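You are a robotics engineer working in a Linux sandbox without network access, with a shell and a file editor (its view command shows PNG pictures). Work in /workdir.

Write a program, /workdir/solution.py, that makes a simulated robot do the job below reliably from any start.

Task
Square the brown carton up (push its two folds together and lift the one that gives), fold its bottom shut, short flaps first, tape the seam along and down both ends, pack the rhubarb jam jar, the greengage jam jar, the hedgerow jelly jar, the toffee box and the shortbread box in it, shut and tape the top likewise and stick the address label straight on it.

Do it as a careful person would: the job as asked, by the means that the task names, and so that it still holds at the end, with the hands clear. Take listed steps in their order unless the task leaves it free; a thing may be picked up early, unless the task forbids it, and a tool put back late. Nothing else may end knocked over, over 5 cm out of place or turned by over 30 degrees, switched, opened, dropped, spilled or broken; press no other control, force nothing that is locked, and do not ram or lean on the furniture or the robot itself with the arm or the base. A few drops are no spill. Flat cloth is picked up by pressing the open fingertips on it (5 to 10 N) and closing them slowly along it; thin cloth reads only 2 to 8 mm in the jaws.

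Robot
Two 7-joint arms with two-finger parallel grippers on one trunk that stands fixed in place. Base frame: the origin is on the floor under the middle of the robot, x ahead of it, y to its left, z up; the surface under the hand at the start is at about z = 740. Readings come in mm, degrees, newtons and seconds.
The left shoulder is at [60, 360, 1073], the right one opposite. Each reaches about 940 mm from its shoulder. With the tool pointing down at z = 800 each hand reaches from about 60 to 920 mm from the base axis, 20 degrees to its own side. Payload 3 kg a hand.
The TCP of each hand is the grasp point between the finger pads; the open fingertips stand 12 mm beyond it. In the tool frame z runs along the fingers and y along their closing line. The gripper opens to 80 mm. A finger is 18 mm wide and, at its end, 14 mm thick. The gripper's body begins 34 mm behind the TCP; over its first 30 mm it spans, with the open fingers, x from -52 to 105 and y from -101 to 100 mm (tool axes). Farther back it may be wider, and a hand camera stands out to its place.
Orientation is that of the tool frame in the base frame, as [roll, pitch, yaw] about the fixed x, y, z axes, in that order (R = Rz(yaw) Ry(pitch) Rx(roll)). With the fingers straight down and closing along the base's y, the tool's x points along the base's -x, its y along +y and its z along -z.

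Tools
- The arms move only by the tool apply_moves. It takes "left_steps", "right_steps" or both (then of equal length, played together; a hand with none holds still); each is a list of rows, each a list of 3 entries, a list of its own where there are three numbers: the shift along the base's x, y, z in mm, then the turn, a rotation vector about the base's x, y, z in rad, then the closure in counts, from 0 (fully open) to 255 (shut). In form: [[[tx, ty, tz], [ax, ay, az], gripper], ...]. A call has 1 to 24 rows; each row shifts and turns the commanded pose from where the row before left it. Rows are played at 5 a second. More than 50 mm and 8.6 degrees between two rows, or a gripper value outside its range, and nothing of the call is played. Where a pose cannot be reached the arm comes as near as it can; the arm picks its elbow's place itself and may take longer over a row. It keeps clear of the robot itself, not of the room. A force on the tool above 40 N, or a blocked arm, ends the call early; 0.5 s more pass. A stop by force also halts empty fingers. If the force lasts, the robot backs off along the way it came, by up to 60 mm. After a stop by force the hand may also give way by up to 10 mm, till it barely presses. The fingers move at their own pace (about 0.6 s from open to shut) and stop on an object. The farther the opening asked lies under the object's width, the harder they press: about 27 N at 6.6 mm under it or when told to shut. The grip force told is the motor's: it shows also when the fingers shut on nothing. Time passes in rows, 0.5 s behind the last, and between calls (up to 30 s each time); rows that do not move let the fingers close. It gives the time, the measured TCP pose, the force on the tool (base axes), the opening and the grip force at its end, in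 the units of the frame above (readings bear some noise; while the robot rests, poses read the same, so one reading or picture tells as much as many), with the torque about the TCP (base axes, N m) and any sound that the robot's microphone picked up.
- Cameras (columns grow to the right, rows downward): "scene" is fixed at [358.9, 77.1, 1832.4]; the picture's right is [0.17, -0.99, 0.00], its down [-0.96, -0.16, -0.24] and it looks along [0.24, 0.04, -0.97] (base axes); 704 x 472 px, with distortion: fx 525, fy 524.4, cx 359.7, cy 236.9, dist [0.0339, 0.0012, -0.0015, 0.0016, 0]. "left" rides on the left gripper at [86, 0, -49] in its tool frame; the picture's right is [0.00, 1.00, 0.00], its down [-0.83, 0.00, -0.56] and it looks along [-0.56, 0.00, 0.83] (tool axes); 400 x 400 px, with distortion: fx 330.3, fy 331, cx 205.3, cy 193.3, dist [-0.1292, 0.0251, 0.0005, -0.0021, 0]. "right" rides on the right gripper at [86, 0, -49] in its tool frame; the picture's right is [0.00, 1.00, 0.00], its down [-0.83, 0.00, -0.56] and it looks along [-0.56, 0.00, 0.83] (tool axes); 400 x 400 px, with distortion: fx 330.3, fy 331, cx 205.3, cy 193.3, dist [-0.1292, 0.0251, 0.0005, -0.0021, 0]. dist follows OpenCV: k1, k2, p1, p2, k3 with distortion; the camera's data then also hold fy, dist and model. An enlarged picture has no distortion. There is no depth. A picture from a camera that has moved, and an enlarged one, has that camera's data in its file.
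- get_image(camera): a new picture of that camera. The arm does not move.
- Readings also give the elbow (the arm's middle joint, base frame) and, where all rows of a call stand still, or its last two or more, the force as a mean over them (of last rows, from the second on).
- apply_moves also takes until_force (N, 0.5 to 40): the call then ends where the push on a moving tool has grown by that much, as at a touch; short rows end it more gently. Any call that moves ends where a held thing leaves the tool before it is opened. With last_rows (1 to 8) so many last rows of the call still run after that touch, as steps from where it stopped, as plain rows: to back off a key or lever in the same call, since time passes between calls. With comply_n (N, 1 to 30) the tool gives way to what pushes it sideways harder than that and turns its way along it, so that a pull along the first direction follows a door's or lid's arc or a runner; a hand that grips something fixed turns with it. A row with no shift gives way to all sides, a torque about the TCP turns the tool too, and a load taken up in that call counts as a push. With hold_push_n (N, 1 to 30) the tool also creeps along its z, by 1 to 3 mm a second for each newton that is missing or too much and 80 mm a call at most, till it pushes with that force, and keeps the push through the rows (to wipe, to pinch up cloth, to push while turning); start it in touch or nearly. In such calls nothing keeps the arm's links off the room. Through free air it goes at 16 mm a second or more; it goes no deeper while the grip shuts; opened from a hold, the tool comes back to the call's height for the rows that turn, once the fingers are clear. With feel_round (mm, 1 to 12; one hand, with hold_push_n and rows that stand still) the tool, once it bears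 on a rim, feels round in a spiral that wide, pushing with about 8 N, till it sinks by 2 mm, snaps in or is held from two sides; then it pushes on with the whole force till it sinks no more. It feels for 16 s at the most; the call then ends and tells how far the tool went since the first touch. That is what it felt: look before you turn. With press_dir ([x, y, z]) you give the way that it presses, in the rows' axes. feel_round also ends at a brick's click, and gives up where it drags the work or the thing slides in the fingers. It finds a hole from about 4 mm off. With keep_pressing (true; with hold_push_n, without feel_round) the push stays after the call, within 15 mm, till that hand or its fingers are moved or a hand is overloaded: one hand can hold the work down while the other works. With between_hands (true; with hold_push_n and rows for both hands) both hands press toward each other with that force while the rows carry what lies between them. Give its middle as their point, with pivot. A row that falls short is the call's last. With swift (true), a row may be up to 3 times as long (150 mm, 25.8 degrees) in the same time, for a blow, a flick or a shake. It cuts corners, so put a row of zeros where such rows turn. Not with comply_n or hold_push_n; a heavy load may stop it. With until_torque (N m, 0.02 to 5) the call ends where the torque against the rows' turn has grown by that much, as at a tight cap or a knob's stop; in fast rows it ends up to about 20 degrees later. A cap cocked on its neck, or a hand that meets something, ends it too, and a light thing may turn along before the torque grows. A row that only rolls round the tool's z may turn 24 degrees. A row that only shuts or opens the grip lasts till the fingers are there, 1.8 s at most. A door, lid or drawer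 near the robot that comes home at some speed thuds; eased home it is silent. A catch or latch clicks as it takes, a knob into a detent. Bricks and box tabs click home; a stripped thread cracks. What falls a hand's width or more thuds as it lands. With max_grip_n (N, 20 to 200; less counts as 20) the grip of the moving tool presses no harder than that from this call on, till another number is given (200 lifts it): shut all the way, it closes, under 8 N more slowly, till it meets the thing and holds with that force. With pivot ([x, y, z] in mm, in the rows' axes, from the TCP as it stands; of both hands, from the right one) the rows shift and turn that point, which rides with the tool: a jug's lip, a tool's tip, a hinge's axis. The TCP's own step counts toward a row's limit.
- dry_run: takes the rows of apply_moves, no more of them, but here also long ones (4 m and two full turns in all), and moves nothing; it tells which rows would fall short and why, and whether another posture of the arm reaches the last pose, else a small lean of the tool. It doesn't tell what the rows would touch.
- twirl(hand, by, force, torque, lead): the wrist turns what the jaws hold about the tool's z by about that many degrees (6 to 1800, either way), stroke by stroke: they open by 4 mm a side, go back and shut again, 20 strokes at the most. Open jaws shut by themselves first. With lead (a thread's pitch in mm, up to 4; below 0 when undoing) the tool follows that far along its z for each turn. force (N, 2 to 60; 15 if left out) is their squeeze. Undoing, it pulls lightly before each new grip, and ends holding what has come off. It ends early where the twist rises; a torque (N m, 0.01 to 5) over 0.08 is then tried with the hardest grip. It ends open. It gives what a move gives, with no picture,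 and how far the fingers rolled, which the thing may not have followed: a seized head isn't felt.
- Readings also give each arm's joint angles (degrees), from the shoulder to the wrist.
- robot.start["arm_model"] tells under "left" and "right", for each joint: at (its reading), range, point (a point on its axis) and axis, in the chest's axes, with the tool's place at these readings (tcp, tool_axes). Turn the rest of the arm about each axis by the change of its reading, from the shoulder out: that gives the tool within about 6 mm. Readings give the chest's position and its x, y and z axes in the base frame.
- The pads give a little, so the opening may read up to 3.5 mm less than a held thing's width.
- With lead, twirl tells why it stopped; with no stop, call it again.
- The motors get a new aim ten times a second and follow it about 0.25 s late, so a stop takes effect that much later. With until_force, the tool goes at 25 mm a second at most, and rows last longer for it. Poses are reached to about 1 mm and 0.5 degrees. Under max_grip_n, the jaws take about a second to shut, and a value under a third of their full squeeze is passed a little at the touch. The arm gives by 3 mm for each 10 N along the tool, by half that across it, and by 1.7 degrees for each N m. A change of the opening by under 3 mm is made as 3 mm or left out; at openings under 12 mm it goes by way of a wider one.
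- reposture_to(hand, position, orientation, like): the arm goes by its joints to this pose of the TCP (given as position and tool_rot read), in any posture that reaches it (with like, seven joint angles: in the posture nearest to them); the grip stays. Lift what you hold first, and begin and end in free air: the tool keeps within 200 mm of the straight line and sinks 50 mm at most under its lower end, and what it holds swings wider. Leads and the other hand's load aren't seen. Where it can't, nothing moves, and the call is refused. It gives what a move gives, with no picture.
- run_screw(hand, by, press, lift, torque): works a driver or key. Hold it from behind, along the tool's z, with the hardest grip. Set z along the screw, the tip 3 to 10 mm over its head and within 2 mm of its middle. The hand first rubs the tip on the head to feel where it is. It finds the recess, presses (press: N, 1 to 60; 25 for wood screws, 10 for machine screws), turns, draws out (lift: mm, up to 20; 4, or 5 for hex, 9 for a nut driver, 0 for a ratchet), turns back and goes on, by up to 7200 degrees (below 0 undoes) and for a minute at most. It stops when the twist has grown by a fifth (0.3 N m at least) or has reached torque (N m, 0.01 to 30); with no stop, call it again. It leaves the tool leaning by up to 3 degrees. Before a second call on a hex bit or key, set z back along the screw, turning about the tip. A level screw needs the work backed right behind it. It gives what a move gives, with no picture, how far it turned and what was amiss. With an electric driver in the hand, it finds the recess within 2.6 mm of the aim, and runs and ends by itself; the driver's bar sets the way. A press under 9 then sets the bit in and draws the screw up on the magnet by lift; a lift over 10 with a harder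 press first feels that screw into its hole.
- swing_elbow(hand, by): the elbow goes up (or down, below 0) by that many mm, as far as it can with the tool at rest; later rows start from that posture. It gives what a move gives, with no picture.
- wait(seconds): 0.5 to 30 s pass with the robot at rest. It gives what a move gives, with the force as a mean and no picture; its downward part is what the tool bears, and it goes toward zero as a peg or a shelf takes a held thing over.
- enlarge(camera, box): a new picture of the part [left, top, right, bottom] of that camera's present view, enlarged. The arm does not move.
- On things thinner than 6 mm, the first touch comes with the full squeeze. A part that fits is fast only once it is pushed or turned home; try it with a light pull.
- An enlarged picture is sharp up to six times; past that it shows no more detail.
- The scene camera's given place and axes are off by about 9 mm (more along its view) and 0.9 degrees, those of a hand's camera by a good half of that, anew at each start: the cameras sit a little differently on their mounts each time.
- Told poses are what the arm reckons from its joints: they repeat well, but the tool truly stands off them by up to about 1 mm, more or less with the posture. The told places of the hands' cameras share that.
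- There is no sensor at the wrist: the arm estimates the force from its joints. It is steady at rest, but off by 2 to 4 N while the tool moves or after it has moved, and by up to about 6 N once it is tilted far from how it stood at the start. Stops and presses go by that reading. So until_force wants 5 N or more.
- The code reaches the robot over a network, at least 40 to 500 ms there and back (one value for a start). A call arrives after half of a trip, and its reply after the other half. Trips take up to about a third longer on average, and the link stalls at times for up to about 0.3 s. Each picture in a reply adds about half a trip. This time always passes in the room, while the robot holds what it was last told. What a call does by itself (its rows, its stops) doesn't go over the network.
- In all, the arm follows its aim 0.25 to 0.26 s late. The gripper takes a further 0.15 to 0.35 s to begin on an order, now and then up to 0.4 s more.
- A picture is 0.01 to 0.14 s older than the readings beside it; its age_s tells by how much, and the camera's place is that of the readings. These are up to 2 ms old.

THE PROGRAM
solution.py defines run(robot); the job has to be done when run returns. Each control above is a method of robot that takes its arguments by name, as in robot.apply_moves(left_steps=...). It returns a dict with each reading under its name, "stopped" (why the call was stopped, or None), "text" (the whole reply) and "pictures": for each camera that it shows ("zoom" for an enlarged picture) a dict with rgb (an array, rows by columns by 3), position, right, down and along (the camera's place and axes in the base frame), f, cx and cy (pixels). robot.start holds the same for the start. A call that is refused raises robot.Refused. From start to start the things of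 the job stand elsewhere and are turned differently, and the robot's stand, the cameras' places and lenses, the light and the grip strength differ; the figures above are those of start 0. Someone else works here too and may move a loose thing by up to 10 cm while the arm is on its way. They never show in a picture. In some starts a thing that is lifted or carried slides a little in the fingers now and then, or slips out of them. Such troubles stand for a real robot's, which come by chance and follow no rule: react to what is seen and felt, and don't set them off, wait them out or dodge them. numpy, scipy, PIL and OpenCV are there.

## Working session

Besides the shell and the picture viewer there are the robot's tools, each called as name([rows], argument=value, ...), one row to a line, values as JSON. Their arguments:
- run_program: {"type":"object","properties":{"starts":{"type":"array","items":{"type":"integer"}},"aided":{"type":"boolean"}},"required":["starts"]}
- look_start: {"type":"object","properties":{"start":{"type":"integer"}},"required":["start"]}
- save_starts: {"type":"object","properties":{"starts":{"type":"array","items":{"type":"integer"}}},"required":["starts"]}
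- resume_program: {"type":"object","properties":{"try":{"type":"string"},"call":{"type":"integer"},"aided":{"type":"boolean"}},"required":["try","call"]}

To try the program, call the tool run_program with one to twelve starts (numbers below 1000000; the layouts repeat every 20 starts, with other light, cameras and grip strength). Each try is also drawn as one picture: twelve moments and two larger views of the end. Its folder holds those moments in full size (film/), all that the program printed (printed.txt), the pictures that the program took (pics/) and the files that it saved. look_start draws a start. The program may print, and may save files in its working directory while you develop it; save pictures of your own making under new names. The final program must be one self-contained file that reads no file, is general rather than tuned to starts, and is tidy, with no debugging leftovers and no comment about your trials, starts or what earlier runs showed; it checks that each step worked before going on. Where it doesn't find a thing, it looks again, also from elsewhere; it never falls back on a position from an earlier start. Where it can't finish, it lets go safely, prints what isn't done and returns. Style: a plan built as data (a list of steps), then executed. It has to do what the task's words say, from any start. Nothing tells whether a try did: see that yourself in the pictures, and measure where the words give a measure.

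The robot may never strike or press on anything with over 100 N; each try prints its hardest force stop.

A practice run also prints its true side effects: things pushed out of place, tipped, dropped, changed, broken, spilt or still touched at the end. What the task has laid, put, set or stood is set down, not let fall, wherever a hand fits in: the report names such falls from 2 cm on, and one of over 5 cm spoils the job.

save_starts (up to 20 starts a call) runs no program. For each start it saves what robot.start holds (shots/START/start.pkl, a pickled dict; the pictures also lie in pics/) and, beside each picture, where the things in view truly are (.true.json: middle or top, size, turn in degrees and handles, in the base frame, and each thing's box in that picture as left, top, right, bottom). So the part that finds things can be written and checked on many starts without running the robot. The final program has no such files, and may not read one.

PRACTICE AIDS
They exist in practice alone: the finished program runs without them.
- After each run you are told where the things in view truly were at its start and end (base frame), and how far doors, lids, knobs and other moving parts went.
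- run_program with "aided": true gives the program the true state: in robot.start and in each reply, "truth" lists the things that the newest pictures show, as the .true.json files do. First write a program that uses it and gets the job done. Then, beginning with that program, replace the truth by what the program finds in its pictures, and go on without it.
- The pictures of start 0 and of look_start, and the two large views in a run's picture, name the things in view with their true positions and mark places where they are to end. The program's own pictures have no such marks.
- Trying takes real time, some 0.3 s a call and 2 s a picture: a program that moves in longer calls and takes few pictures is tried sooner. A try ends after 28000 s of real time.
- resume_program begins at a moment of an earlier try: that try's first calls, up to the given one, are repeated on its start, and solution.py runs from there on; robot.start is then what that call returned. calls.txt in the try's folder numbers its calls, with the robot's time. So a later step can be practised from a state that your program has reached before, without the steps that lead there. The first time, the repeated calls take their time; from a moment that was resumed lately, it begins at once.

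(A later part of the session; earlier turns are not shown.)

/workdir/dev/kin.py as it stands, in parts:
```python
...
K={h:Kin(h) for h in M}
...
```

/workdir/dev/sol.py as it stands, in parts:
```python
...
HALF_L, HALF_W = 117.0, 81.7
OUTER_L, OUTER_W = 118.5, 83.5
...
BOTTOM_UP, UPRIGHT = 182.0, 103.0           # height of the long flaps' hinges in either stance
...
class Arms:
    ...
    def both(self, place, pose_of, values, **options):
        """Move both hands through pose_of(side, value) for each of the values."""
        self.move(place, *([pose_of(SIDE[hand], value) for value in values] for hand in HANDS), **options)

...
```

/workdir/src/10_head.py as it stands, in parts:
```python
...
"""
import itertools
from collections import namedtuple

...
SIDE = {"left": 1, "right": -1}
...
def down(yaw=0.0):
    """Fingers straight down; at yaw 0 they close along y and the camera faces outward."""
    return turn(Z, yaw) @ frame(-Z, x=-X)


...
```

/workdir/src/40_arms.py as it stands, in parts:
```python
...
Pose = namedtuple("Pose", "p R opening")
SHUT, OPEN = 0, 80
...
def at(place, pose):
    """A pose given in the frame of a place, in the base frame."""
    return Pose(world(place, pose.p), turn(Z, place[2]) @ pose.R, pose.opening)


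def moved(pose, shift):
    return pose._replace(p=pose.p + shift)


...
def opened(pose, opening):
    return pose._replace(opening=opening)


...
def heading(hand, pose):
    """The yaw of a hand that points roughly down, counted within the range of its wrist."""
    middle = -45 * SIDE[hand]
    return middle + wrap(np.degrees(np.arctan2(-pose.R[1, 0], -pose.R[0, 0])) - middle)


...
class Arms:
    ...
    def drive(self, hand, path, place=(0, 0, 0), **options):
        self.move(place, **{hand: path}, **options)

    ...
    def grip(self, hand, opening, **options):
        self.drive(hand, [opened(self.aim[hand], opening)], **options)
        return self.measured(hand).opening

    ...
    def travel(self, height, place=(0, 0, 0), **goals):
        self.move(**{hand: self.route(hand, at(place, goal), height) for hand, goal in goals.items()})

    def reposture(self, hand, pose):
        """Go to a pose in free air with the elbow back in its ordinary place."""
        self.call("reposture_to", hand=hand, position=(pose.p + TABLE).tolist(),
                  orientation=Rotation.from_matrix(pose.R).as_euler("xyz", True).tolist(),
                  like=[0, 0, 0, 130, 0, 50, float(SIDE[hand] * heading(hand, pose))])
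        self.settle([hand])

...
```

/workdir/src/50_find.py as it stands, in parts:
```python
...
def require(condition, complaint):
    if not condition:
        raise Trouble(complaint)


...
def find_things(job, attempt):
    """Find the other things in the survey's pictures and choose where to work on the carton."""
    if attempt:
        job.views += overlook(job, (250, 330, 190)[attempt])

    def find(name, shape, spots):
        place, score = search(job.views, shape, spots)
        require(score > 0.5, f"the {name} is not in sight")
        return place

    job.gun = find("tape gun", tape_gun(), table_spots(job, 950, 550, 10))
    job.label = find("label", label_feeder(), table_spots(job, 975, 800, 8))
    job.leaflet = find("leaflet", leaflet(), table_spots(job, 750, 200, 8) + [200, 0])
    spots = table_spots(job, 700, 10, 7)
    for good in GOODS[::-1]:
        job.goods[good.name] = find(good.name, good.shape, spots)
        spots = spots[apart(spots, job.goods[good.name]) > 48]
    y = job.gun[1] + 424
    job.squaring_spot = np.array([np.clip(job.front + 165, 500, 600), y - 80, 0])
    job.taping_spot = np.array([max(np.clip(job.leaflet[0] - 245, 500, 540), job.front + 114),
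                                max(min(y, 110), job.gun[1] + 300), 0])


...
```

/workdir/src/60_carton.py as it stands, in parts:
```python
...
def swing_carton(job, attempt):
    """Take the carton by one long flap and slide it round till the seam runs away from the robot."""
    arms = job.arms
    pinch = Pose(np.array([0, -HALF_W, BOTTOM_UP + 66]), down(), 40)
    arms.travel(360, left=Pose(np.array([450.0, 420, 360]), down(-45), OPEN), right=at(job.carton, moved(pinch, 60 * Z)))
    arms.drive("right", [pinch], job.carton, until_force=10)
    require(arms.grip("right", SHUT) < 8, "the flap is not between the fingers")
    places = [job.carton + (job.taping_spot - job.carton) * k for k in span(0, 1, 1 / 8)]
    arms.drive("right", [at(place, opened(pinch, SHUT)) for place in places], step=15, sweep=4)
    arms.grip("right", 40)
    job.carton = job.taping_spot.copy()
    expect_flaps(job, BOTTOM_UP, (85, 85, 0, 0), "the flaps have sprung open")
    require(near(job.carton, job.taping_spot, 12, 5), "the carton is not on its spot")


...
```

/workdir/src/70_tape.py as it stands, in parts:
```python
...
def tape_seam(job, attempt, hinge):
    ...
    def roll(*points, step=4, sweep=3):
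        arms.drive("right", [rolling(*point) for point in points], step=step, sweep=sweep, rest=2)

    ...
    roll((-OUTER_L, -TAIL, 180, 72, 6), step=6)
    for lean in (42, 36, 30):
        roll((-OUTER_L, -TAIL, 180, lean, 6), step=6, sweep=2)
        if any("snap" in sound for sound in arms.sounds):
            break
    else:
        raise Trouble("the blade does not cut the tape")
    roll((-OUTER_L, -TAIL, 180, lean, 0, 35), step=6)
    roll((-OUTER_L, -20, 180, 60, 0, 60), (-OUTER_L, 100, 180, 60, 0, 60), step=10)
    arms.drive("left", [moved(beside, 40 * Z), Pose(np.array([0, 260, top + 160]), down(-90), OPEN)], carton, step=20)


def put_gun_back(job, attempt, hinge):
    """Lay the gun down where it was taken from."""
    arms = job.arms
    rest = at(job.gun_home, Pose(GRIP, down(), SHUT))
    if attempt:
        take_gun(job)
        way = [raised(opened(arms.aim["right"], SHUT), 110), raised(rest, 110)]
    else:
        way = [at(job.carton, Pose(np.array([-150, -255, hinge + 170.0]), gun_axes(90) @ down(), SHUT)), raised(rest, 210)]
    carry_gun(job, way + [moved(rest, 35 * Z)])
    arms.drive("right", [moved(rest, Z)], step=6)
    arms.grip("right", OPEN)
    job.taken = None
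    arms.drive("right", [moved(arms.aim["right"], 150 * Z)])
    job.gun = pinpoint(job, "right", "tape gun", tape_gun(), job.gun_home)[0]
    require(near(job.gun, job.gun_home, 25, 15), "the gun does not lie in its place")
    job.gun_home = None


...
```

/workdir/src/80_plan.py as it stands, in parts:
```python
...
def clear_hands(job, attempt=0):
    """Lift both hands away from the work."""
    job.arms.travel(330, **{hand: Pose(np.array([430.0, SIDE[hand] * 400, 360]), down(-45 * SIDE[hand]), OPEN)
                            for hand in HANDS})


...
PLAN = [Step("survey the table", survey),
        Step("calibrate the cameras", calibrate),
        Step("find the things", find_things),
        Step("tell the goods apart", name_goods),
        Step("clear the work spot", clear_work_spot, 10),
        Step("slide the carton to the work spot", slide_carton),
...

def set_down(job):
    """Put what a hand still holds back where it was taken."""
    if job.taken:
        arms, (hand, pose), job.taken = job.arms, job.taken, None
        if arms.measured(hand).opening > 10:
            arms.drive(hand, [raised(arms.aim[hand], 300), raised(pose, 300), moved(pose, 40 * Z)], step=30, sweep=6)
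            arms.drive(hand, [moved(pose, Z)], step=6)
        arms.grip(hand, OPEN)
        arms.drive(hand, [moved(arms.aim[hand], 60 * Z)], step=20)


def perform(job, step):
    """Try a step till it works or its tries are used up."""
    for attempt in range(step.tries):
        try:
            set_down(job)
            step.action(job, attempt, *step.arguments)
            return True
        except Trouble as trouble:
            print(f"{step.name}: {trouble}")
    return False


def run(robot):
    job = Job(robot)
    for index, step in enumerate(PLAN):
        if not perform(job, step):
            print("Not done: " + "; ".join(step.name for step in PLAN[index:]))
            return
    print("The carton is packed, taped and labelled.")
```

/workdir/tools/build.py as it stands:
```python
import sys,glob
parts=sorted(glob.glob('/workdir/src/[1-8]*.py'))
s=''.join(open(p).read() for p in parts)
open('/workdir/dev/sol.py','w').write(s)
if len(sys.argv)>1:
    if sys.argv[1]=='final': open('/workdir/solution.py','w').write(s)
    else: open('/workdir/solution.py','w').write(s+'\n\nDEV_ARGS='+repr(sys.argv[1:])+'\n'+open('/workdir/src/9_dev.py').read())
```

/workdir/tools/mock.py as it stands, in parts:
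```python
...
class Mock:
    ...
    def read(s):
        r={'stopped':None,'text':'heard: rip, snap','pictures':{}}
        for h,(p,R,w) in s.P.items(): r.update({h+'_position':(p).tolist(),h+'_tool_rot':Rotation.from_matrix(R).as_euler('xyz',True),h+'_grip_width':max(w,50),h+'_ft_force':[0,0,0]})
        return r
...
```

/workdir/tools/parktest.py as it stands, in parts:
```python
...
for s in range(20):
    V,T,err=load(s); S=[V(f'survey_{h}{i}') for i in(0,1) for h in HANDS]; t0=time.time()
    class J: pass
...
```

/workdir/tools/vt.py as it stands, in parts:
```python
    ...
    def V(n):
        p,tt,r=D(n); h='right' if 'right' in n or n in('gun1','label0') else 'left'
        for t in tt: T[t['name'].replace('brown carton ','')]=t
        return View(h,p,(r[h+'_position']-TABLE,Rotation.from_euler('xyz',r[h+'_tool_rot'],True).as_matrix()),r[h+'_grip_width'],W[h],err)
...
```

```bash
cd /workdir; cat runs/052_start3/log.txt | cut -c1-230 | tail -60; ls runs/052_start3
```

```text
38 carry:758 appl |l 747,385,94 F1,-2,0 w58 q-14,42,14,94,-13,46,-125 (604,57,742 y-76.0 t0)   
39 take:804 appl |l 747,385,49 F1,-2,2 w58 q-14,47,13,92,-14,42,-124 (604,57,742 y-76.0 t0)   
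40 take:805 appl |l 746,385,49 F0,-2,4 w39 q-14,47,13,93,-14,42,-124 <shor -10,-0,21 t0> (604,57,742 y-76.0 t0)   
41 carry:758 appl |l 795,386,70 F1,-1,-1 w39 q-7,52,6,78,-7,50,-85 <shor -8,-1,22 t0> (604,57,742 y-76.0 t0)   
42 set_aside:863 appl |l 795,386,49 F0,0,-0 w39 q-6,55,5,77,-5,48,-85 <shor -9,-0,21 t0> (604,57,742 y-76.0 t0)   
43 set_aside:865 appl |l 795,386,49 F0,0,0 w58 q-6,55,5,77,-5,48,-85 (604,57,742 y-76.0 t0)   
44 set_aside:866 appl |l 794,386,109 F1,-1,-1 w58 q-6,48,5,79,-5,53,-85 (604,57,742 y-76.0 t0)   
45 carry:758 appl |l 794,386,154 F2,-0,-0 w58 q-6,44,6,79,-5,57,-85 (604,57,742 y-76.0 t0)   
   fit yellow [795.5 376.4  94. ] -> [797.7 379.1  94. ] [85]
47 carry:758 appl |l 636,322,158 F2,0,1 w58 q14,19,-10,121,4,40,16 (604,57,742 y-76.0 t0)   
   fit blue [640.1 324.5   4.6] -> [643.  324.8  15.6] [81]
49 carry:758 appl |l 636,322,99 F0,-1,1 w58 q13,26,-9,121,6,34,15 (604,57,742 y-76.0 t0)   
50 take:804 appl |l 636,322,53 F1,0,-0 w58 q12,32,-8,120,8,29,14 (604,57,742 y-76.0 t0)   
51 take:805 appl |l 636,322,53 F1,0,-0 w40 q12,32,-8,120,8,29,14 <toff -8,-1,23 t0> (604,57,742 y-76.0 t0)   
52 carry:758 appl |l 636,322,158 F1,0,-1 w58 q14,19,-10,121,4,40,17 (604,57,742 y-76.0 t0)  ['heard: thud'] 
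   fit blue [640.  324.8   5.6] -> [641.4 325.6  16.5] [76]
54 carry:758 appl |l 634,324,99 F0,-1,1 w58 q13,26,-9,122,6,33,16 (604,57,742 y-76.0 t0)   
55 take:804 appl |l 634,323,53 F1,-1,2 w58 q13,32,-9,121,9,28,14 (604,57,742 y-76.0 t0)   
56 take:805 appl |l 634,323,53 F0,-1,2 w40 q13,32,-9,121,9,28,14 <toff -9,-1,23 t0> (604,57,742 y-76.0 t0)   
57 carry:758 appl |l 634,323,158 F1,-1,0 w58 q15,19,-11,122,6,40,16 (604,57,742 y-76.0 t0)   
   fit blue [635.4 325.6   6.5] -> [640.  327.   15.5] [63]
59 carry:758 appl |l 633,324,99 F1,-1,1 w58 q13,26,-10,122,8,33,14 (604,57,742 y-76.0 t0)   
60 take:804 appl |l 633,325,53 F2,0,2 w58 q12,31,-8,121,9,28,13 (604,57,742 y-76.0 t0)   
61 take:805 appl |l 633,324,53 F2,0,2 w40 q12,32,-8,121,9,28,13 <toff -9,0,23 t0> (604,57,742 y-76.0 t0)   
62 carry:758 appl |l 633,325,158 F1,-1,-1 w58 q14,18,-11,122,5,40,16 (604,57,742 y-76.0 t0)   
   fit blue [637.  327.    5.5] -> [639.8 327.8  15.1] [74]
64 carry:758 appl |l 632,325,98 F1,-0,0 w58 q13,26,-9,122,7,33,14 (604,57,742 y-76.0 t0)   
65 take:804 appl |l 632,326,53 F2,1,2 w58 q12,31,-8,121,9,28,13 (604,57,742 y-76.0 t0)   
66 take:805 appl |l 633,326,53 F1,0,1 w40 q12,31,-8,121,9,28,13 <toff -8,0,23 t0> (604,57,742 y-76.0 t0)   
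67 carry:758 appl |l 632,326,158 F1,0,-1 w58 q14,18,-10,122,4,40,16 (604,57,742 y-76.0 t0)   
   fit blue [636.8 327.8   5.1] -> [639.5 330.   15.3] [73]
69 carry:758 appl |l 633,327,98 F0,-1,1 w58 q13,26,-9,122,7,33,14 (604,57,742 y-76.0 t0)   
70 take:804 appl |l 633,327,53 F1,-2,2 w58 q12,31,-8,121,8,28,14 (604,57,742 y-76.0 t0)   
71 take:805 appl |l 633,327,53 F1,-2,2 w40 q12,31,-8,121,8,28,14 <toff -9,0,23 t0> (604,57,742 y-76.0 t0)   
72 carry:758 appl |l 632,328,158 F2,-0,-1 w58 q13,18,-10,122,5,40,16 (604,57,742 y-76.0 t0)   
   fit blue [636.5 330.    5.3] -> [638.7 331.4  15.6] [63]
74 carry:758 appl |l 632,329,98 F0,0,1 w58 q14,26,-10,122,8,33,13 (604,57,742 y-76.0 t0)   
75 take:804 appl |l 632,329,53 F1,-0,2 w58 q13,31,-9,121,10,28,12 (604,57,742 y-76.0 t0)   
76 take:805 appl |l 632,330,53 F2,-1,4 w40 q13,31,-9,121,10,28,12 <toff -9,0,23 t0> (604,57,742 y-76.0 t0)   
77 carry:758 appl |l 631,329,158 F-0,-0,-1 w58 q15,18,-12,122,6,40,15 (604,57,742 y-76.0 t0)   
   fit blue [629.7 328.4   5.6] -> [631.4 327.5  15.4] [75]
79 carry:758 appl |l 624,326,98 F0,-1,0 w58 q14,25,-10,124,8,32,14 (604,57,742 y-76.0 t0)   
80 take:804 appl |l 624,326,52 F0,-0,1 w58 q13,31,-8,123,9,27,12 (604,57,742 y-76.0 t0)   
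81 take:805 appl |l 624,326,53 F0,-1,1 w40 q13,30,-8,123,9,27,13 <toff -8,0,23 t0> (604,57,742 y-76.0 t0)   
82 carry:758 appl |l 624,325,158 F1,-1,-0 w58 q15,17,-11,124,5,39,16 (604,57,742 y-76.0 t0)  ['heard: thud'] 
   fit blue [628.4 327.5   5.4] -> [630.3 328.1  15.1] [70]
84 carry:758 appl |l 623,326,98 F1,-0,0 w58 q14,24,-10,124,7,32,14 (604,57,742 y-76.0 t0)   
85 take:804 appl |l 623,327,52 F1,-1,2 w58 q12,30,-8,123,9,27,13 (604,57,742 y-76.0 t0)   
86 take:805 appl |l 623,326,52 F1,-0,0 w40 q13,30,-8,123,8,27,13 <toff -8,-1,22 t0> (604,57,742 y-76.0 t0)   
87 carry:758 appl |l 623,326,158 F1,0,-1 w58 q14,17,-11,124,5,39,15 (604,57,742 y-76.0 t0)  ['heard: thud'] 
   fit blue [627.3 328.1   5.1] -> [629.7 329.   14.8] [63]
89 carry:758 appl |l 622,327,97 F1,-0,0 w58 q13,24,-9,124,7,32,14 (604,57,742 y-76.0 t0)   
90 take:804 appl |l 622,327,53 F0,-0,2 w58 q12,30,-8,123,8,27,13 (604,57,742 y-76.0 t0)   
91 take:805 appl |l 622,326,53 F0,-0,2 w40 q12,30,-8,123,8,27,13 <toff -9,0,23 t0> (604,57,742 y-76.0 t0)   
92 carry:758 appl |l 622,327,157 F2,-1,1 w58 q14,17,-10,124,5,39,15 (604,57,742 y-76.0 t0)  ['heard: thud'] 
   fit blue [626.7 329.    4.8] -> [629.8 329.7  16.1] [89]
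94 carry:758 appl |l 623,328,98 F1,0,2 w58 q15,24,-11,124,8,32,14 (604,57,742 y-76.0 t0)   
95 take:804 appl |l 623,327,52 F0,-1,2 w58 q13,30,-9,123,10,27,12 (604,57,742 y-76.0 t0)   
96 take:805 appl |l 623,327,52 F0,-1,2 w40 q14,30,-9,123,10,27,13 <toff -8,0,22 t0> (604,57,742 y-76.0 t0)   
   est [623.7 -22.1  14. ] goods {'shor': [3.0, 2.0], 'toff': [-1.0, -0.0], 'hedg': [2.0, 1.0], 'gree': [1.0, 1.0], 'rhub': [2.0, 1.0]}
calls.txt
film
film.png
log.txt
pics
printed.txt
solution.py
state0.pkl
state1.pkl
state2.pkl
state3.pkl
state4.pkl
views
```

```bash
cd /workdir; cat runs/052_start3/printed.txt | head; diff <(sed -n '1,/^DEV_ARGS/p' runs/052_start3/solution.py) dev/sol.py | head -80; head -40 runs/052_start3/log.txt | cut -c1-200
```

```text
clear the work spot: there is no free place for the toffee box
clear the work spot: there is no free place for the toffee box
clear the work spot: there is no free place for the toffee box
clear the work spot: there is no free place for the toffee box
clear the work spot: there is no free place for the toffee box
clear the work spot: there is no free place for the toffee box
clear the work spot: there is no free place for the toffee box
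clear the work spot: there is no free place for the toffee box
clear the work spot: there is no free place for the toffee box
clear the work spot: there is no free place for the toffee box
12a13
> from scipy.spatial import cKDTree
585c586,588
<         self.gun_home = self.anchor = None
---
>         self.gun_home = None
>         self.anchor = None                  # the pose in which the left hand keeps the flaps shut
>         self.taken = None                   # the hand that holds something, and where it took it
714,715c717,718
< def radius(good):
<     return good.half if good.tint else np.hypot(good.half, good.width / 2)
---
> def rim(good):
>     return ring(good.half, [good.height]) if good.tint else border(good.half, good.width / 2, good.height, 8)
723,726c726
<     for good in GOODS:
<         if good is not skip and good.name in job.goods:
<             rim = ring(good.half, [good.height]) if good.tint else border(good.half, good.width / 2, good.height, 8)
<             points.append(world(job.goods[good.name], rim))
---
>     points += [world(job.goods[good.name], rim(good)) for good in GOODS if good is not skip and good.name in job.goods]
738c738
< def choose_grasp(good, place, points, tilts=(0, 15, -15, 25, -25), liked=-45):
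---
> def choose_grasp(good, place, points, tilts=(0, 15, -15, 25, -25), liked=-45, room=3):
745c745
<         if rated and max(rating for rating, _ in rated) > 2:
---
>         if rated and max(rating for rating, _ in rated) > room:
798,799c798,799
< def take(job, good, carton=None, liked=-45):
<     """Close the left hand on a good; returns the grasp."""
---
> def take(job, good, grasp, points):
>     """Close the left hand on a good."""
801,802c801
<     grasp = inspect(job, good, carton, liked)[0]
<     carry(job, backed(grasp, 45), obstacles(job, None, carton))
---
>     carry(job, backed(grasp, 45), points)
809c808
<     return opened(grasp, SHUT)
---
>     job.taken = ("left", opened(grasp, SHUT))
816c815
<         carry(job, goal, points, (radius(good) + good.offset, good.height - GRIP_DEPTH))
---
>         carry(job, goal, points, (np.hypot(good.half + good.offset, good.width / 2), good.height - GRIP_DEPTH))
821d819
<         arms.grip("left", OPEN)
825,830c823,828
< def in_the_way(job, good, spots):
<     """Whether a good at these spots would hinder the work on the carton or be hard to reach."""
<     x, y = np.transpose(spots)
<     room = radius(good)
<     busy = ((x - room < max(job.squaring_spot[0] + 170, job.taping_spot[0] + 190))
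<             & (y - room < job.squaring_spot[1] + 345))
---
> def in_the_way(job, points, margin=0):
>     """Whether any of the points (last axis but one) lies where the carton or a hand will pass low."""
>     busy = False
>     for spot, half, left in ((job.squaring_spot, 165, 215), (job.squaring_spot, 112, 318), (job.squaring_spot, 50, 338),
>                              (job.taping_spot, 190, 150), (job.taping_spot, 125, 215)):
>         busy |= (np.abs(points[..., 0] - spot[0]) < half + margin) & (points[..., 1] < spot[1] + left + margin)
832,834c830,832
<         u, v, _ = local(job.carton + (job.squaring_spot - job.carton) * k, np.column_stack([x, y, 0 * x])).T
<         busy |= (np.abs(u) < TUBE + room + 10) & (np.abs(v) < 195 + room + 10)
<     return busy | (np.abs(np.hypot(x - 60, y - 360) - 545) > 230)
---
>         seen = np.abs(local(job.carton + (job.squaring_spot - job.carton) * k, points))
>         busy |= (seen[..., 0] < TUBE + 10 + margin) & (seen[..., 1] < 205 + margin)
>     return busy.any(-1)
839,844c837
<     here, room = job.goods[good.name], radius(good)
<     spots = lattice(span(job.front + room + 12, 860, 8), span(job.left_edge - 650, job.left_edge - room - 8, 8))
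<     spots = spots[~in_the_way(job, good, spots - 6) & ~in_the_way(job, good, spots + 6)]
<     others = [other for other in GOODS if other is not good]
<     for other in others:
<         spots = spots[apart(spots, job.goods[other.name]) > room + radius(other) + 22]
---
== 0 survey the table @0 t=0
1 overlook:606 appl |l 423,249,584 F0,-0,1 w80 q4,-14,8,94,7,120,14 |r 422,-250,584 F-2,1,2 w80 q13,-14,0,94,6,120,15 (604,57,742 y-76.0 t0)   
4 overlook:606 appl |l 523,249,534 F1,0,1 w80 q4,-11,8,100,2,95,12 |r 522,-250,535 F-2,1,1 w80 q12,-11,0,100,1,95,13 (604,57,742 y-76.0 t0)   
   est [621.3 -15.   15. ] goods {}
== 1 calibrate the cameras @6 t=5
7 calibrate:626 repo |l 450,450,410 F2,-2,-0 w80 q-15,-29,2,136,1,73,-14 (604,57,742 y-76.0 t0)   
8 calibrate:626 repo |r 450,-451,410 F-1,-1,-1 w80 q-15,-29,2,135,1,73,-14 (604,57,742 y-76.0 t0)   
9 calibrate:630 appl |l 560,-16,316 F0,-0,2 w80 q11,25,29,89,-2,82,40 (604,57,742 y-76.0 t0) Bw178  
11 calibrate:630 appl |l 621,65,320 F1,0,0 w80 q-0,23,37,93,-24,77,-47 (604,57,742 y-76.0 t0) Bw178  
13 calibrate:630 appl |l 621,-14,330 F2,-1,0 w80 q9,23,22,91,18,67,86 (604,57,742 y-76.0 t0) Bw178  
14 calibrate:630 appl |l 620,-16,305 F0,-2,0 w80 q10,23,22,95,19,60,90 (604,57,742 y-76.0 t0) Bw178  
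16 calibrate:632 appl |l 449,451,410 F1,-2,-1 w80 q-10,-29,-2,136,-1,73,-12 (604,57,742 y-76.0 t0)   
17 calibrate:630 appl |r 560,-14,315 F0,-0,1 w80 q8,21,28,93,-1,80,36 (604,57,742 y-76.0 t0) Bw178  
19 calibrate:630 appl |r 621,-94,318 F0,-0,1 w80 q-3,20,36,97,-23,75,-50 (604,57,742 y-76.0 t0) Bw178  
21 calibrate:630 appl |r 621,-17,330 F-2,1,-0 w80 q6,21,22,94,19,67,83 (604,57,742 y-76.0 t0) Bw178  
22 calibrate:630 appl |r 620,-12,304 F-2,1,2 w80 q7,21,22,99,20,60,87 (604,57,742 y-76.0 t0) Bw178  
24 calibrate:632 appl |r 450,-451,410 F-1,0,0 w80 q-9,-28,-3,135,-2,73,-12 (604,57,742 y-76.0 t0)   
   fit card [621.3 -25.   15. ] -> [623.7 -22.1  14.    1.2  -3.    5.7  -0.   -0.3   0.7  -0.1  -2.9   6.7  -0.4  -0.1  -0.1] [93 97 92 95 95 91 87 93 90 96]
   est [623.7 -22.1  14. ] goods {}
== 2 find the things @24 t=45
   est [623.7 -22.1  14. ] goods {'shor': [-1.0, -4.0], 'toff': [-3.0, -4.0], 'hedg': [138.0, 25.0], 'gree': [-116.0, 63.0], 'rhub': [-29.0, -91.0]}
== 3 tell the goods apart @24 t=45
25 name_goods:789 repo |r 450,-400,380 F-1,-1,-0 w80 q-7,-29,1,140,0,69,-6 (604,57,742 y-76.0 t0)   
26 carry:758 appl |l 453,209,160 F0,0,0 w68 q12,-3,9,152,1,31,-39 (604,57,742 y-76.0 t0) Bw178  
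   fit gold [455.8 214.    0. ] -> [455.6 212.3   0. ] [100]
28 carry:758 appl |l 481,300,160 F1,-2,2 w68 q6,-3,2,152,0,31,-52 (604,57,742 y-76.0 t0)   
   fit gold [480.7 304.6   0. ] -> [484.2 300.2   0. ] [100]
30 carry:758 appl |l 593,237,160 F-0,-1,-0 w68 q9,14,4,128,-2,38,-45 (604,57,742 y-76.0 t0) Bw178  
   fit gold [598.1 232.9   0. ] -> [597.8 237.2   0. ] [96]
32 carry:758 appl |l 634,318,158 F0,-1,0 w58 q11,19,-7,122,3,40,12 (604,57,742 y-76.0 t0)   
   fit blue [643.8 322.5  10. ] -> [643.1 324.5  14.6] [63]
34 carry:758 appl |l 742,381,154 F0,-1,0 w58 q-15,36,15,95,-11,51,-125 (604,57,742 y-76.0 t0)   
   fit yellow [741.3 384.3  50. ] -> [742.4 379.4  49.5] [87]
   est [623.7 -22.1  14. ] goods {'shor': [3.0, 0.0], 'toff': [-1.0, 1.0], 'hedg': [2.0, 1.0], 'gree': [1.0, 1.0], 'rhub': [2.0, 1.0]}
== 4 clear the work spot @35 t=65
36 carry:758 appl |l 746,385,154 F-0,-2,-1 w58 q-15,37,15,94,-11,51,-126 (604,57,742 y-76.0 t0)   
   fit yellow [745.4 382.4  49.5] -> [742.7 379.9  49. ] [83]
38 carry:758 appl |l 747,385,94 F1,-2,0 w58 q-14,42,14,94,-13,46,-125 (604,57,742 y-76.0 t0)   
39 take:804 appl |l 747,385,49 F1,-2,2 w58 q-14,47,13,92,-14,42,-124 (604,57,742 y-76.0 t0)   
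40 take:805 appl |l 746,385,49 F0,-2,4 w39 q-14,47,13,93,-14,42,-124 <shor -10,-0,21 t0> (604,57,742 y-76.0 t0)   
```

```bash
cd /workdir; python3 -c "
import sys; sys.path.insert(0,'dev')
from kin import *
print(K['right'].rng)"; cat runs/045_start3/solution.py | tail -50; cat runs/045_start3/printed.txt | cut -c1-200 | head -40
```

```text
[[-164.  164.]
 [ -99.   99.]
 [-164.  164.]
 [   6.  174.]
 [-164.  164.]
 [ -33.  179.]
 [-209.  119.]]
import sys; sys.path.insert(0,'/workdir/dev')
from lib import *
def lt(b,tag):
    t=tdict(b.last.get('truth') or []).get('address label'); print(b.n,tag,t and (t['centre'],t['yaw'],t['tilt'],t['foot_top_z']),b.F('right'),b.w('right'),b.q('right').round(),[l for l in b.last['text'].split('\n') if 'hear' in l])
def run(robot):
    b=Bot(robot); b.g['left']=b.g['right']=0
    T=truth(b); t=T['brown carton']
    if abs(t['yaw']-2)>2 or abs(t['centre'][0]-549)>4: print('bad',t); return
    yaw=t['yaw']; Q=Rz(yaw); c=np.array(t['centre'])-Q@[0,81.7,0]; c[2]=845
    b.rep('right',[520,-400,1050],Rz(90)@DOWN,[0,0,0,130,0,50,-90])
    b.rep('left',[560,380,1050],Rz(-90)@DOWN,[0,0,0,130,0,50,-90])
    b.go(left=look_pose(c+[0,-38,10],[0,-1,-.45],330,[0,0,-1]))
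    RP=lambda a: rot(Y,-(90-a))@Rz(90)@DOWN
    R=RP(50); p=np.array([640,-470,829.])
    b.go(right=[(p+[-45,0,80],R,G(50)),(p+[-45,0,0],),(p,)],step=20,hold=2)
    b.go(right=(p+[8,0,22],),step=5,hold=1); b.grip('right',255,max_grip_n=20); lt(b,'grip')
    b.go(right=[(p+[25,0,70],),(p+[35,0,140],)],step=8,hold=1); lt(b,'140')
    e=c+Q@[45,-38,0]
    P=lambda d,z,a:(e+Q@[-d,0,z],Q@RP(a))
    b.go(right=[([560,-200,1000],),P(75,110,40),P(75,80,40)],hold=2)
    b.go(right=[P(75,68,40),P(88,48,45),P(95,30,50)],step=4,hold=1); lt(b,30); b.pic('left','l0')
    b.grip('right',G(12)); lt(b,'open'); b.pic('left','l1')
    b.by('right',[-8,0,0],step=3,hold=1); lt(b,'-8'); b.pic('left','l2')
    b.by('right',[-15,0,0],step=3,hold=1); lt(b,'-23'); b.pic('left','l3')
    b.by('right',[-20,0,60],step=10,hold=1); lt(b,'up'); b.pic('left','l4')
    R=Q@rot(X,10)@Rz(90)@DOWN
    b.go(right=[(c+Q@[19,-38,70],R,G(24))])
    b.go(right=[(c+Q@[19,-38,20],),(c+Q@[19,-38,9],)],step=5,hold=3); lt(b,'press'); b.pic('left','l5')
    b.go(right=[(c+Q@[-19,-38,9],)],step=5,hold=3); lt(b,'wipe')
    b.by('right',[0,0,30]);b.by('right',[0,-50,120]); b.pic('left','l6'); lt(b,'end')
8 grip ([700.0, -470.0, 833.0], -90.0, 10, [815.0, 851.0]) [-0.6 -0.8 -2.8] 0.3 [  47.   42.  -55.  125.  123.   30. -193.] []
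9 140 ([708.0, -469.0, 922.0], -90.0, 59, [874.0, 970.0]) [-1.2 -2.1 -0.9] 0.3 [  53.   28.  -62.  124.   95.   22. -173.] []
11 30 ([553.0, 68.0, 860.0], -88.0, 1, [845.0, 875.0]) [ 2.  -1.4 -1.2] 0.3 [117.  62. -64. 123.  70.  14. -80.] []
13 open ([551.0, 68.0, 858.0], -89.0, 1, [845.0, 871.0]) [-0.2 -1.6 -0.7] 12.2 [117.  62. -64. 123.  70.  14. -80.] []
15 -8 ([549.0, 68.0, 856.0], -89.0, 8, [845.0, 868.0]) [-2.   0.5 -0.8] 12.2 [119.  62. -64. 124.  70.  14. -79.] []
17 -23 ([547.0, 68.0, 845.0], -89.0, 0, [845.0, 845.0]) [ 0.1 -1.1 -1. ] 12.2 [122.  62. -65. 126.  70.  14. -78.] []
19 up ([547.0, 68.0, 845.0], -89.0, 0, [845.0, 845.0]) [-0.4 -2.2 -0.4] 12.2 [131.  60. -75. 131.  63.  21. -74.] []
22 press ([547.0, 68.0, 845.0], -89.0, 0, [845.0, 845.0]) [-4.1 -1.9  7.3] 24.2 [ 86.  53. -56. 101.  64.  56. -90.] []
24 wipe ([523.0, 67.0, 845.0], -92.0, 0, [845.0, 845.0]) [ 2.1 -0.1  5.1] 23.9 [ 92.  50. -58. 108.  65.  54. -90.] []
27 end ([523.0, 67.0, 845.0], -92.0, 0, [845.0, 845.0]) [-0.5 -0.6  0.1] 24.2 [104.  36. -77. 113.  50.  63. -86.] []
```

```bash
cd /workdir; cat runs/043_start3/solution.py | tail -40; cat runs/043_start3/printed.txt | cut -c1-220 | head -40
```

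```text
import sys; sys.path.insert(0,'/workdir/dev')
from lib import *
def lt(b,tag):
    t=tdict(b.last.get('truth') or []).get('address label'); print(b.n,tag,t and (t['centre'],t['yaw'],t['tilt'],t['foot_top_z']),b.F('right'),b.w('right'),b.q('right').round(),[l for l in b.last['text'].split('\n') if 'hear' in l])
def run(robot):
    b=Bot(robot); b.g['left']=b.g['right']=0
    T=truth(b); t=T['brown carton']; print(t)
    if abs(t['yaw']-2)>2 or abs(t['centre'][0]-549)>4: return
    yaw=t['yaw']; Q=Rz(yaw); c=np.array(t['centre'])-Q@[0,81.7,0]; c[2]=845
    b.rep('right',[520,-400,1050],Rz(90)@DOWN,[0,0,0,130,0,50,-90])
    b.rep('left',[560,380,1050],Rz(-90)@DOWN,[0,0,0,130,0,50,-90])
    b.go(left=look_pose(c+[0,-38,10],[0,-1,-.45],330,[0,0,-1]))
    RP=lambda a: rot(Y,-(90-a))@Rz(90)@DOWN
    R=RP(50); p=np.array([640,-470,829.])
    b.go(right=[(p+[-45,0,80],R,G(50)),(p+[-45,0,0],),(p,)],step=20,hold=2); lt(b,'at')
    b.go(right=(p+[8,0,22],),step=5,hold=1); lt(b,'lift'); b.pic('right','r0'); b.grip('right',255); lt(b,'grip'); b.pic('right','r1')
    b.go(right=[(p+[25,0,70],),(p+[35,0,140],)],step=8,hold=1); lt(b,'140')
    e=c+Q@[57,-38,0]
    P=lambda d,z,a:(e+Q@[-d,0,z],Q@RP(a))
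    b.go(right=[([560,-200,1000],),P(75,110,40),P(75,80,40)],hold=2); lt(b,'over'); b.pic('left','l0')
    b.go(right=[P(75,68,40)],step=4,hold=1); lt(b,68); b.pic('left','l1')
    b.go(right=[P(88,48,45)],step=4,hold=1); lt(b,48); b.pic('left','l2')
    b.go(right=[P(95,30,50)],step=4,hold=1); lt(b,30); b.pic('left','l3')
{'name': 'brown carton', 'centre': [549.0, 187.0, 792.0], 'size': [230.0, 101.0, 4.0], 'yaw': 2.0, 'tilt': 90, 'foot_top_z': [742.0, 843.0]}
6 at None [-1.  -1.2 -0.6] 49.9 [  47.   45.  -54.  125.  128.   31. -196.] []
7 lift None [ 0.  -2.  -2.3] 49.9 [  48.   42.  -55.  125.  123.   29. -193.] []
9 grip ([700.0, -470.0, 833.0], -90.0, 10, [815.0, 851.0]) [-1.4 -0.7 -0.1] 0.0 [  47.   42.  -55.  125.  123.   30. -193.] []
11 140 ([707.0, -469.0, 922.0], -90.0, 59, [874.0, 969.0]) [-0.3 -0.5  0. ] 0.3 [  53.   28.  -62.  124.   96.   22. -173.] []
12 over ([576.0, 70.0, 885.0], -88.0, 47, [845.0, 925.0]) [-1.  -1.8 -1.7] 0.3 [117.  66. -68. 122.  70.   9. -80.] []
14 68 ([582.0, 70.0, 879.0], -88.0, 38, [845.0, 913.0]) [-0.3 -1.6 -1.6] 0.3 [116.  66. -66. 121.  71.   8. -80.] []
16 48 ([572.0, 69.0, 869.0], -88.0, 25, [845.0, 894.0]) [-1.  -0.6 -0.3] 0.3 [116.  63. -64. 122.  70.  11. -81.] []
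18 30 ([566.0, 69.0, 860.0], -88.0, 1, [845.0, 875.0]) [ 2.1 -2.1 -0.8] 0.3 [115.  63. -63. 121.  71.  15. -81.] []
```

```bash
cd /workdir; python3 - <<'E'
import re
def sub(f,a,b):
    s=open(f).read(); assert a in s,(f,a); open(f,'w').write(s.replace(a,b,1))
sub('src/80_plan.py','''        try:
            set_down(job)
            step.action(job, attempt, *step.arguments)
            return True
        except Trouble as trouble:
            print(f"{step.name}: {trouble}")
    return False
''','''        try:
            step.action(job, attempt, *step.arguments)
            return True
        except Trouble as trouble:
            print(f"{step.name}: {trouble}")
            with contextlib.suppress(Trouble):
                set_down(job)
    return False
''')
sub('src/80_plan.py','''            print("Not done: " + "; ".join(step.name for step in PLAN[index:]))
''','''            with contextlib.suppress(Trouble):
                clear_hands(job)
            print("Not done: " + "; ".join(step.name for step in PLAN[index:]))
''')
sub('src/10_head.py','import itertools\n','import contextlib\nimport itertools\n')
sub('src/60_carton.py','''    pinch = Pose(np.array([0, -HALF_W, BOTTOM_UP + 66]), down(), 40)
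    arms.travel(360, left=Pose(np.array([450.0, 420, 360]), down(-45), OPEN), right=at(job.carton, moved(pinch, 60 * Z)))
    arms.drive("right", [pinch], job.carton, until_force=10)
    require(arms.grip("right", SHUT) < 8, "the flap is not between the fingers")
''','''    pinch = Pose(np.array([0, -HALF_W, BOTTOM_UP + 66]), down(-180), 40)
    arms.travel(360, left=at(job.carton, moved(pinch, 60 * Z)), right=Pose(np.array([450.0, -400, 360]), down(45), OPEN))
    arms.drive("left", [pinch], job.carton, until_force=10)
    require(arms.grip("left", SHUT) < 8, "the flap is not between the fingers")
''')
sub('src/60_carton.py','''    arms.drive("right", [at(place, opened(pinch, SHUT)) for place in places], step=15, sweep=4)
    arms.grip("right", 40)
''','''    arms.drive("left", [at(place, opened(pinch, SHUT)) for place in places], step=15, sweep=4)
    arms.grip("left", 40)
''')
sub('src/50_find.py','max(min(y, 110), job.gun[1] + 300)','max(min(y + 25, 110), job.gun[1] + 300)')
sub('src/70_tape.py','''    roll((-OUTER_L, -20, 180, 60, 0, 60), (-OUTER_L, 100, 180, 60, 0, 60), step=10)
''','''    roll((-OUTER_L, -20, 180, 45, 0, 45), (-OUTER_L, 90, 180, 45, 0, 45), step=10)
''')
sub('src/70_tape.py','np.array([-150, -255, hinge + 170.0])','np.array([-60, -230, hinge + 190.0])')
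sub('src/40_arms.py','''    def reposture(self, hand, pose):
        """Go to a pose in free air with the elbow back in its ordinary place."""
''','''    def reposture(self, hand, pose, like=None):
        """Go to a pose in free air with the joints like these, or else with the elbow in its ordinary place."""
''')
sub('src/40_arms.py','like=[0, 0, 0, 130, 0, 50, float(SIDE[hand] * heading(hand, pose))])','like=like or [0, 0, 0, 130, 0, 50, float(SIDE[hand] * heading(hand, pose))])')
sub('tools/parktest.py',"S=[V(f'survey_{h}{i}')","V('gun1'); S=[V(f'survey_{h}{i}')")
E
python3 tools/build.py; python3 tools/mock.py; python3 tools/parktest.py
```

```text
[573.  33.   0.] [540. 110.   0.] 278 calls
   fold_long_bottom_flaps:1101 err 0 arms 118 
   tape_seam:1280 err 0 arms 108 
   tape_seam:1284 err 0 arms 108 
   spread_flaps:1133 err 0 arms 100 
   spread_flaps:1135 err 0 arms 106 
   spread_flaps:1136 err 0 arms 114 
   fold_long_top_flaps:1181 err 0 arms 105 
   fold_long_top_flaps:1183 err 0 arms 56 
   fold_long_top_flaps:1184 err 0 arms 56 
   fold_long_top_flaps:1186 err 0 arms 54 
   fold_long_top_flaps:1187 err 0 arms 54 
   stick_label:1346 err 15 arms 720 ('right', array([-29.,  31.,  11., 144., -14., -30., -96.]))
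   stick_label:1353 err 25 arms 144 ('right', array([  89.,   38.,  -36.,   95.,  139.,  -30., -176.]))
   stick_label:1355 err 4 arms 173 ('right', array([  78.,   45.,  -22.,   95.,  137.,  -30., -170.]))
   stick_label:1357 err 3 arms 185 ('right', array([  78.,   45.,  -22.,   95.,  137.,  -30., -170.]))
   stick_label:1358 err 3 arms 185 ('right', array([  79.,   44.,  -23.,   96.,  138.,  -30., -170.]))
   stick_label:1359 err 18 arms 155 ('right', array([  91.,   38.,  -34.,   99.,  150.,  -30., -181.]))
   stick_label:1362 err 293 arms 162 ('right', array([  12.,   78.,   87.,   41.,  112.,  -30., -206.]))
   stick_label:1363 err 291 arms 234 ('right', array([  12.,   79.,   87.,   40.,  112.,  -30., -206.]))
   stick_label:1364 err 293 arms 233 ('right', array([  12.,   78.,   87.,   40.,  112.,  -30., -206.]))
   check_label:1370 err 491 arms 178 ('right', array([  16.,   53.,   89.,   38.,  113.,  -30., -206.]))
   clear_hands:1381 err 1428 arms 240 ('right', array([ 161.,   84.,  116.,    9.,  161.,  -30., -206.]))
[600. 141.   0.] [572 110   0] 278 calls
   overbend:952 err 67 arms 216 ('right', array([48., 87.,  0.,  9., -0., 91., 48.]))
   overbend:954 err 7 arms 215 ('right', array([48., 66.,  0., 41., -0., 73., 48.]))
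   fold_long_bottom_flaps:1101 err 0 arms 118 
   tape_seam:1280 err 0 arms 108 
   tape_seam:1284 err 0 arms 108 
   spread_flaps:1133 err 0 arms 99 
   spread_flaps:1135 err 0 arms 104 
   spread_flaps:1136 err 0 arms 112 
   fold_long_top_flaps:1181 err 0 arms 105 
   fold_long_top_flaps:1183 err 0 arms 56 
   fold_long_top_flaps:1184 err 0 arms 56 
   fold_long_top_flaps:1186 err 0 arms 54 
   fold_long_top_flaps:1187 err 0 arms 54 
   stick_label:1346 err 15 arms 612 ('right', array([ 22.,  36., -29., 136., -27., -30., -58.]))
[500.   2.   0.] [500. 107.   0.] 278 calls
   fold_long_bottom_flaps:1101 err 0 arms 118 
   tape_seam:1280 err 0 arms 108 
   tape_seam:1284 err 0 arms 108 
   spread_flaps:1133 err 0 arms 103 
   spread_flaps:1135 err 0 arms 110 
   spread_flaps:1136 err 0 arms 116 
   fold_long_top_flaps:1181 err 0 arms 105 
   fold_long_top_flaps:1183 err 0 arms 56 
   fold_long_top_flaps:1184 err 0 arms 56 
   fold_long_top_flaps:1186 err 0 arms 54 
   fold_long_top_flaps:1187 err 0 arms 54 
   stick_label:1346 err 44 arms 720 ('right', array([  88.,  -36., -127.,  168.,   -4.,  -30., -139.]))
   stick_label:1347 err 30 arms 720 ('right', array([  95.,  -36., -127.,  162.,    2.,  -30., -137.]))
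   stick_label:1348 err 15 arms 720 ('right', array([  93.,  -33., -124.,  162.,    2.,  -30., -135.]))
   stick_label:1349 err 9 arms 720 ('right', array([  92.,  -32., -122.,  162.,    2.,  -30., -134.]))
[500. 187.   0.] [525. 143.   0.] 278 calls
   fold_long_bottom_flaps:1101 err 0 arms 118 
   tape_seam:1280 err 0 arms 108 
   tape_seam:1284 err 0 arms 108 
   spread_flaps:1133 err 0 arms 88 
   spread_flaps:1135 err 0 arms 95 
   spread_flaps:1136 err 0 arms 100 
   fold_long_top_flaps:1181 err 0 arms 105 
   fold_long_top_flaps:1183 err 0 arms 56 
   fold_long_top_flaps:1184 err 0 arms 56 
   fold_long_top_flaps:1186 err 0 arms 54 
   fold_long_top_flaps:1187 err 0 arms 54 
   stick_label:1345 err 8 arms 587 ('right', array([   8.,   -7.,   -6.,  153., -161.,    6.,   76.]))
   stick_label:1346 err 17 arms 644 ('right', array([  22.,    3.,  -18.,  153., -161.,   16.,   87.]))
   stick_label:1353 err 63 arms 156 ('right', array([ -72.,  -71.,   92.,   89., -132.,  -30.,  116.]))
   stick_label:1355 err 44 arms 172 ('right', array([ -77.,  -72.,  105.,   90., -128.,  -30.,  116.]))
   stick_label:1357 err 44 arms 186 ('right', array([ -77.,  -72.,  105.,   90., -128.,  -30.,  116.]))
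   stick_label:1358 err 44 arms 183 ('right', array([ -72.,  -72.,  104.,   94., -127.,  -30.,  116.]))
   stick_label:1359 err 69 arms 157 ('right', array([ -68.,  -68.,   98.,   95., -131.,  -30.,  116.]))
   stick_label:1362 err 273 arms 165 ('right', array([-125.,  -71.,  119.,   36., -113.,  -30.,  113.]))
   stick_label:1363 err 275 arms 261 ('right', array([-125.,  -73.,  117.,   33., -114.,  -30.,  115.]))
   stick_label:1364 err 275 arms 260 ('right', array([-125.,  -73.,  116.,   33., -112.,  -30.,  115.]))
   check_label:1370 err 514 arms 152 ('right', array([-110.,  -63.,   67.,   13., -106.,  -30.,  116.]))
   clear_hands:1381 err 810 arms 159 ('right', array([-161.,  -42.,   80.,    9., -131.,  -30.,  116.]))
[600. -29.   0.] [572.  76.   0.] 278 calls
   fold_long_bottom_flaps:1101 err 0 arms 118 
   tape_seam:1280 err 0 arms 108 
   tape_seam:1284 err 0 arms 108 
   spread_flaps:1133 err 0 arms 111 
   spread_flaps:1135 err 0 arms 116 
   fold_long_top_flaps:1181 err 0 arms 105 
   fold_long_top_flaps:1183 err 0 arms 56 
   fold_long_top_flaps:1184 err 0 arms 56 
   fold_long_top_flaps:1186 err 0 arms 54 
   fold_long_top_flaps:1187 err 0 arms 54 
   stick_label:1353 err 18 arms 141 ('right', array([  79.,   33.,  -28.,  100.,  126.,  -30., -168.]))
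   stick_label:1359 err 9 arms 155 ('right', array([  80.,   33.,  -24.,  105.,  136.,  -30., -172.]))
   stick_label:1362 err 328 arms 163 ('right', array([   6.,   83.,  102.,   39.,  102.,  -30., -206.]))
   stick_label:1363 err 328 arms 239 ('right', array([   7.,   83.,  102.,   39.,  103.,  -30., -206.]))
   stick_label:1364 err 330 arms 239 ('right', array([   6.,   83.,  102.,   39.,  103.,  -30., -206.]))
   check_label:1370 err 505 arms 185 ('right', array([   8.,   56.,   98.,   38.,  110.,  -30., -206.]))
   clear_hands:1381 err 541 arms 257 ('right', array([   4.,   54.,  110.,   38.,  104.,  -30., -206.]))
0 tab 460 536 sq [600. 140.] tp [574. 110.] lab 10 0.92 t701,486 r629,510 g743,390 h522,492 1s
1 tab 304 536 sq [500. 157.] tp [540. 113.] lab 8 0.87 gT330,456 r647,402 t414,504 h647,468 1s
2 tab 404 396 sq [569. -29.] tp [540.  76.] lab 3 0.95 s640,340 h550,340 r454,322 t790,88 2s
3 tab 408 448 sq [573.  33.] tp [540. 110.] lab 4 0.97 t657,392 r434,368 g717,290 h494,392 1s
4 tab 360 492 sq [525.  75.] tp [540. 110.] lab 9 0.64 s669,370 g440,424 r609,424 1s
5 tab 304 444 sq [500.  20.] tp [532. 110.] lab 11 0.90 t575,376 g485,388 r695,304 h778,256 sT766,340 2s
6 tab 356 496 sq [521.  71.] tp [540. 110.] lab 4 0.97 g382,404 s658,374 r442,428 t748,308 h778,236 2s
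7 tab 304 504 sq [500.  93.] tp [532. 110.] lab 9 0.91 h539,466 gT348,388 r420,442 t713,334 s641,370 2s
8 tab 356 440 sq [521.  37.] tp [536. 110.] lab 15 0.77 g442,390 s790,312 h664,378 NO GRASP TOFFEE BOX 1s
9 tab 308 444 sq [500.  87.] tp [540. 110.] lab 9 0.82 g358,376 r646,358 t700,304 h772,280 s832,322 2s
10 tab 408 388 sq [573. -23.] tp [540.  82.] lab 3 0.97 s446,344 t778,212 r717,272 1s
11 tab 400 544 sq [565. 121.] tp [540. 110.] lab 5 1.00 t480,464 h713,368 r551,494 g617,494 NO GRASP SHORTBREAD BOX 1s
12 tab 312 440 sq [500.  32.] tp [524. 110.] lab 3 0.85 g428,396 s362,312 r699,294 t790,270 2s
13 tab 256 392 sq [500.   2.] tp [500. 107.] lab 10 0.65 g384,354 h659,300 s701,366 h617,354 r784,366 THERE IS NO FREE PLACE FOR THE TOFFEE BOX 3s
14 tab 304 440 sq [500.  45.] tp [524. 110.] lab 19 0.61 g587,396 t473,408 s677,306 h354,294 2sTraceback (most recent call last):
  File "/workdir/tools/parktest.py", line 6, in <module>
    V,T,err=load(s); V('gun1'); S=[V(f'survey_{h}{i}') for i in(0,1) for h in HANDS]; t0=time.time()
                     ~^^^^^^^^
  File "/workdir/tools/vt.py", line 9, in V
    p,tt,r=D(n); h='right' if 'right' in n or n in('gun1','label0') else 'left'
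           ~^^^
  File "/workdir/tools/vt.py", line 5, in <lambda>
    D=lambda n:pickle.load(open(f'/workdir/data/{s}/{n}.pkl','rb'))
                           ~~~~^^^^^^^^^^^^^^^^^^^^^^^^^^^^^^^^^^^
FileNotFoundError: [Errno 2] No such file or directory: '/workdir/data/15/gun1.pkl'
```

```bash
cd /workdir; cat > tools/ed.py <<'E'
def sub(f,a,b):
    import glob
    f=glob.glob('/workdir/src/%s*.py'%f)[0]
    s=open(f).read(); assert s.count(a)==1,(f,s.count(a),a); open(f,'w').write(s.replace(a,b,1))
E
python3 - <<'E'
import sys; sys.path.insert(0,'tools')
from ed import sub
sub('60','''68, 75, 82, 86), step=10)
''','''68, 75, 82, 86), step=10)
    wall[1] -= 80                           # the open carton is narrower: bring it within the right hand's reach
    arms.both(wall, opening, [86], step=8)
''')
sub('55','''    for spot, half, left in ((job.squaring_spot, 165, 215), (job.squaring_spot, 112, 318), (job.squaring_spot, 50, 338),
''','''    for spot, half, left in ((job.squaring_spot, 165, 215), (job.squaring_spot, 112, 318),
''')
E
python3 tools/build.py tries=1
```

```text
(no output)
```

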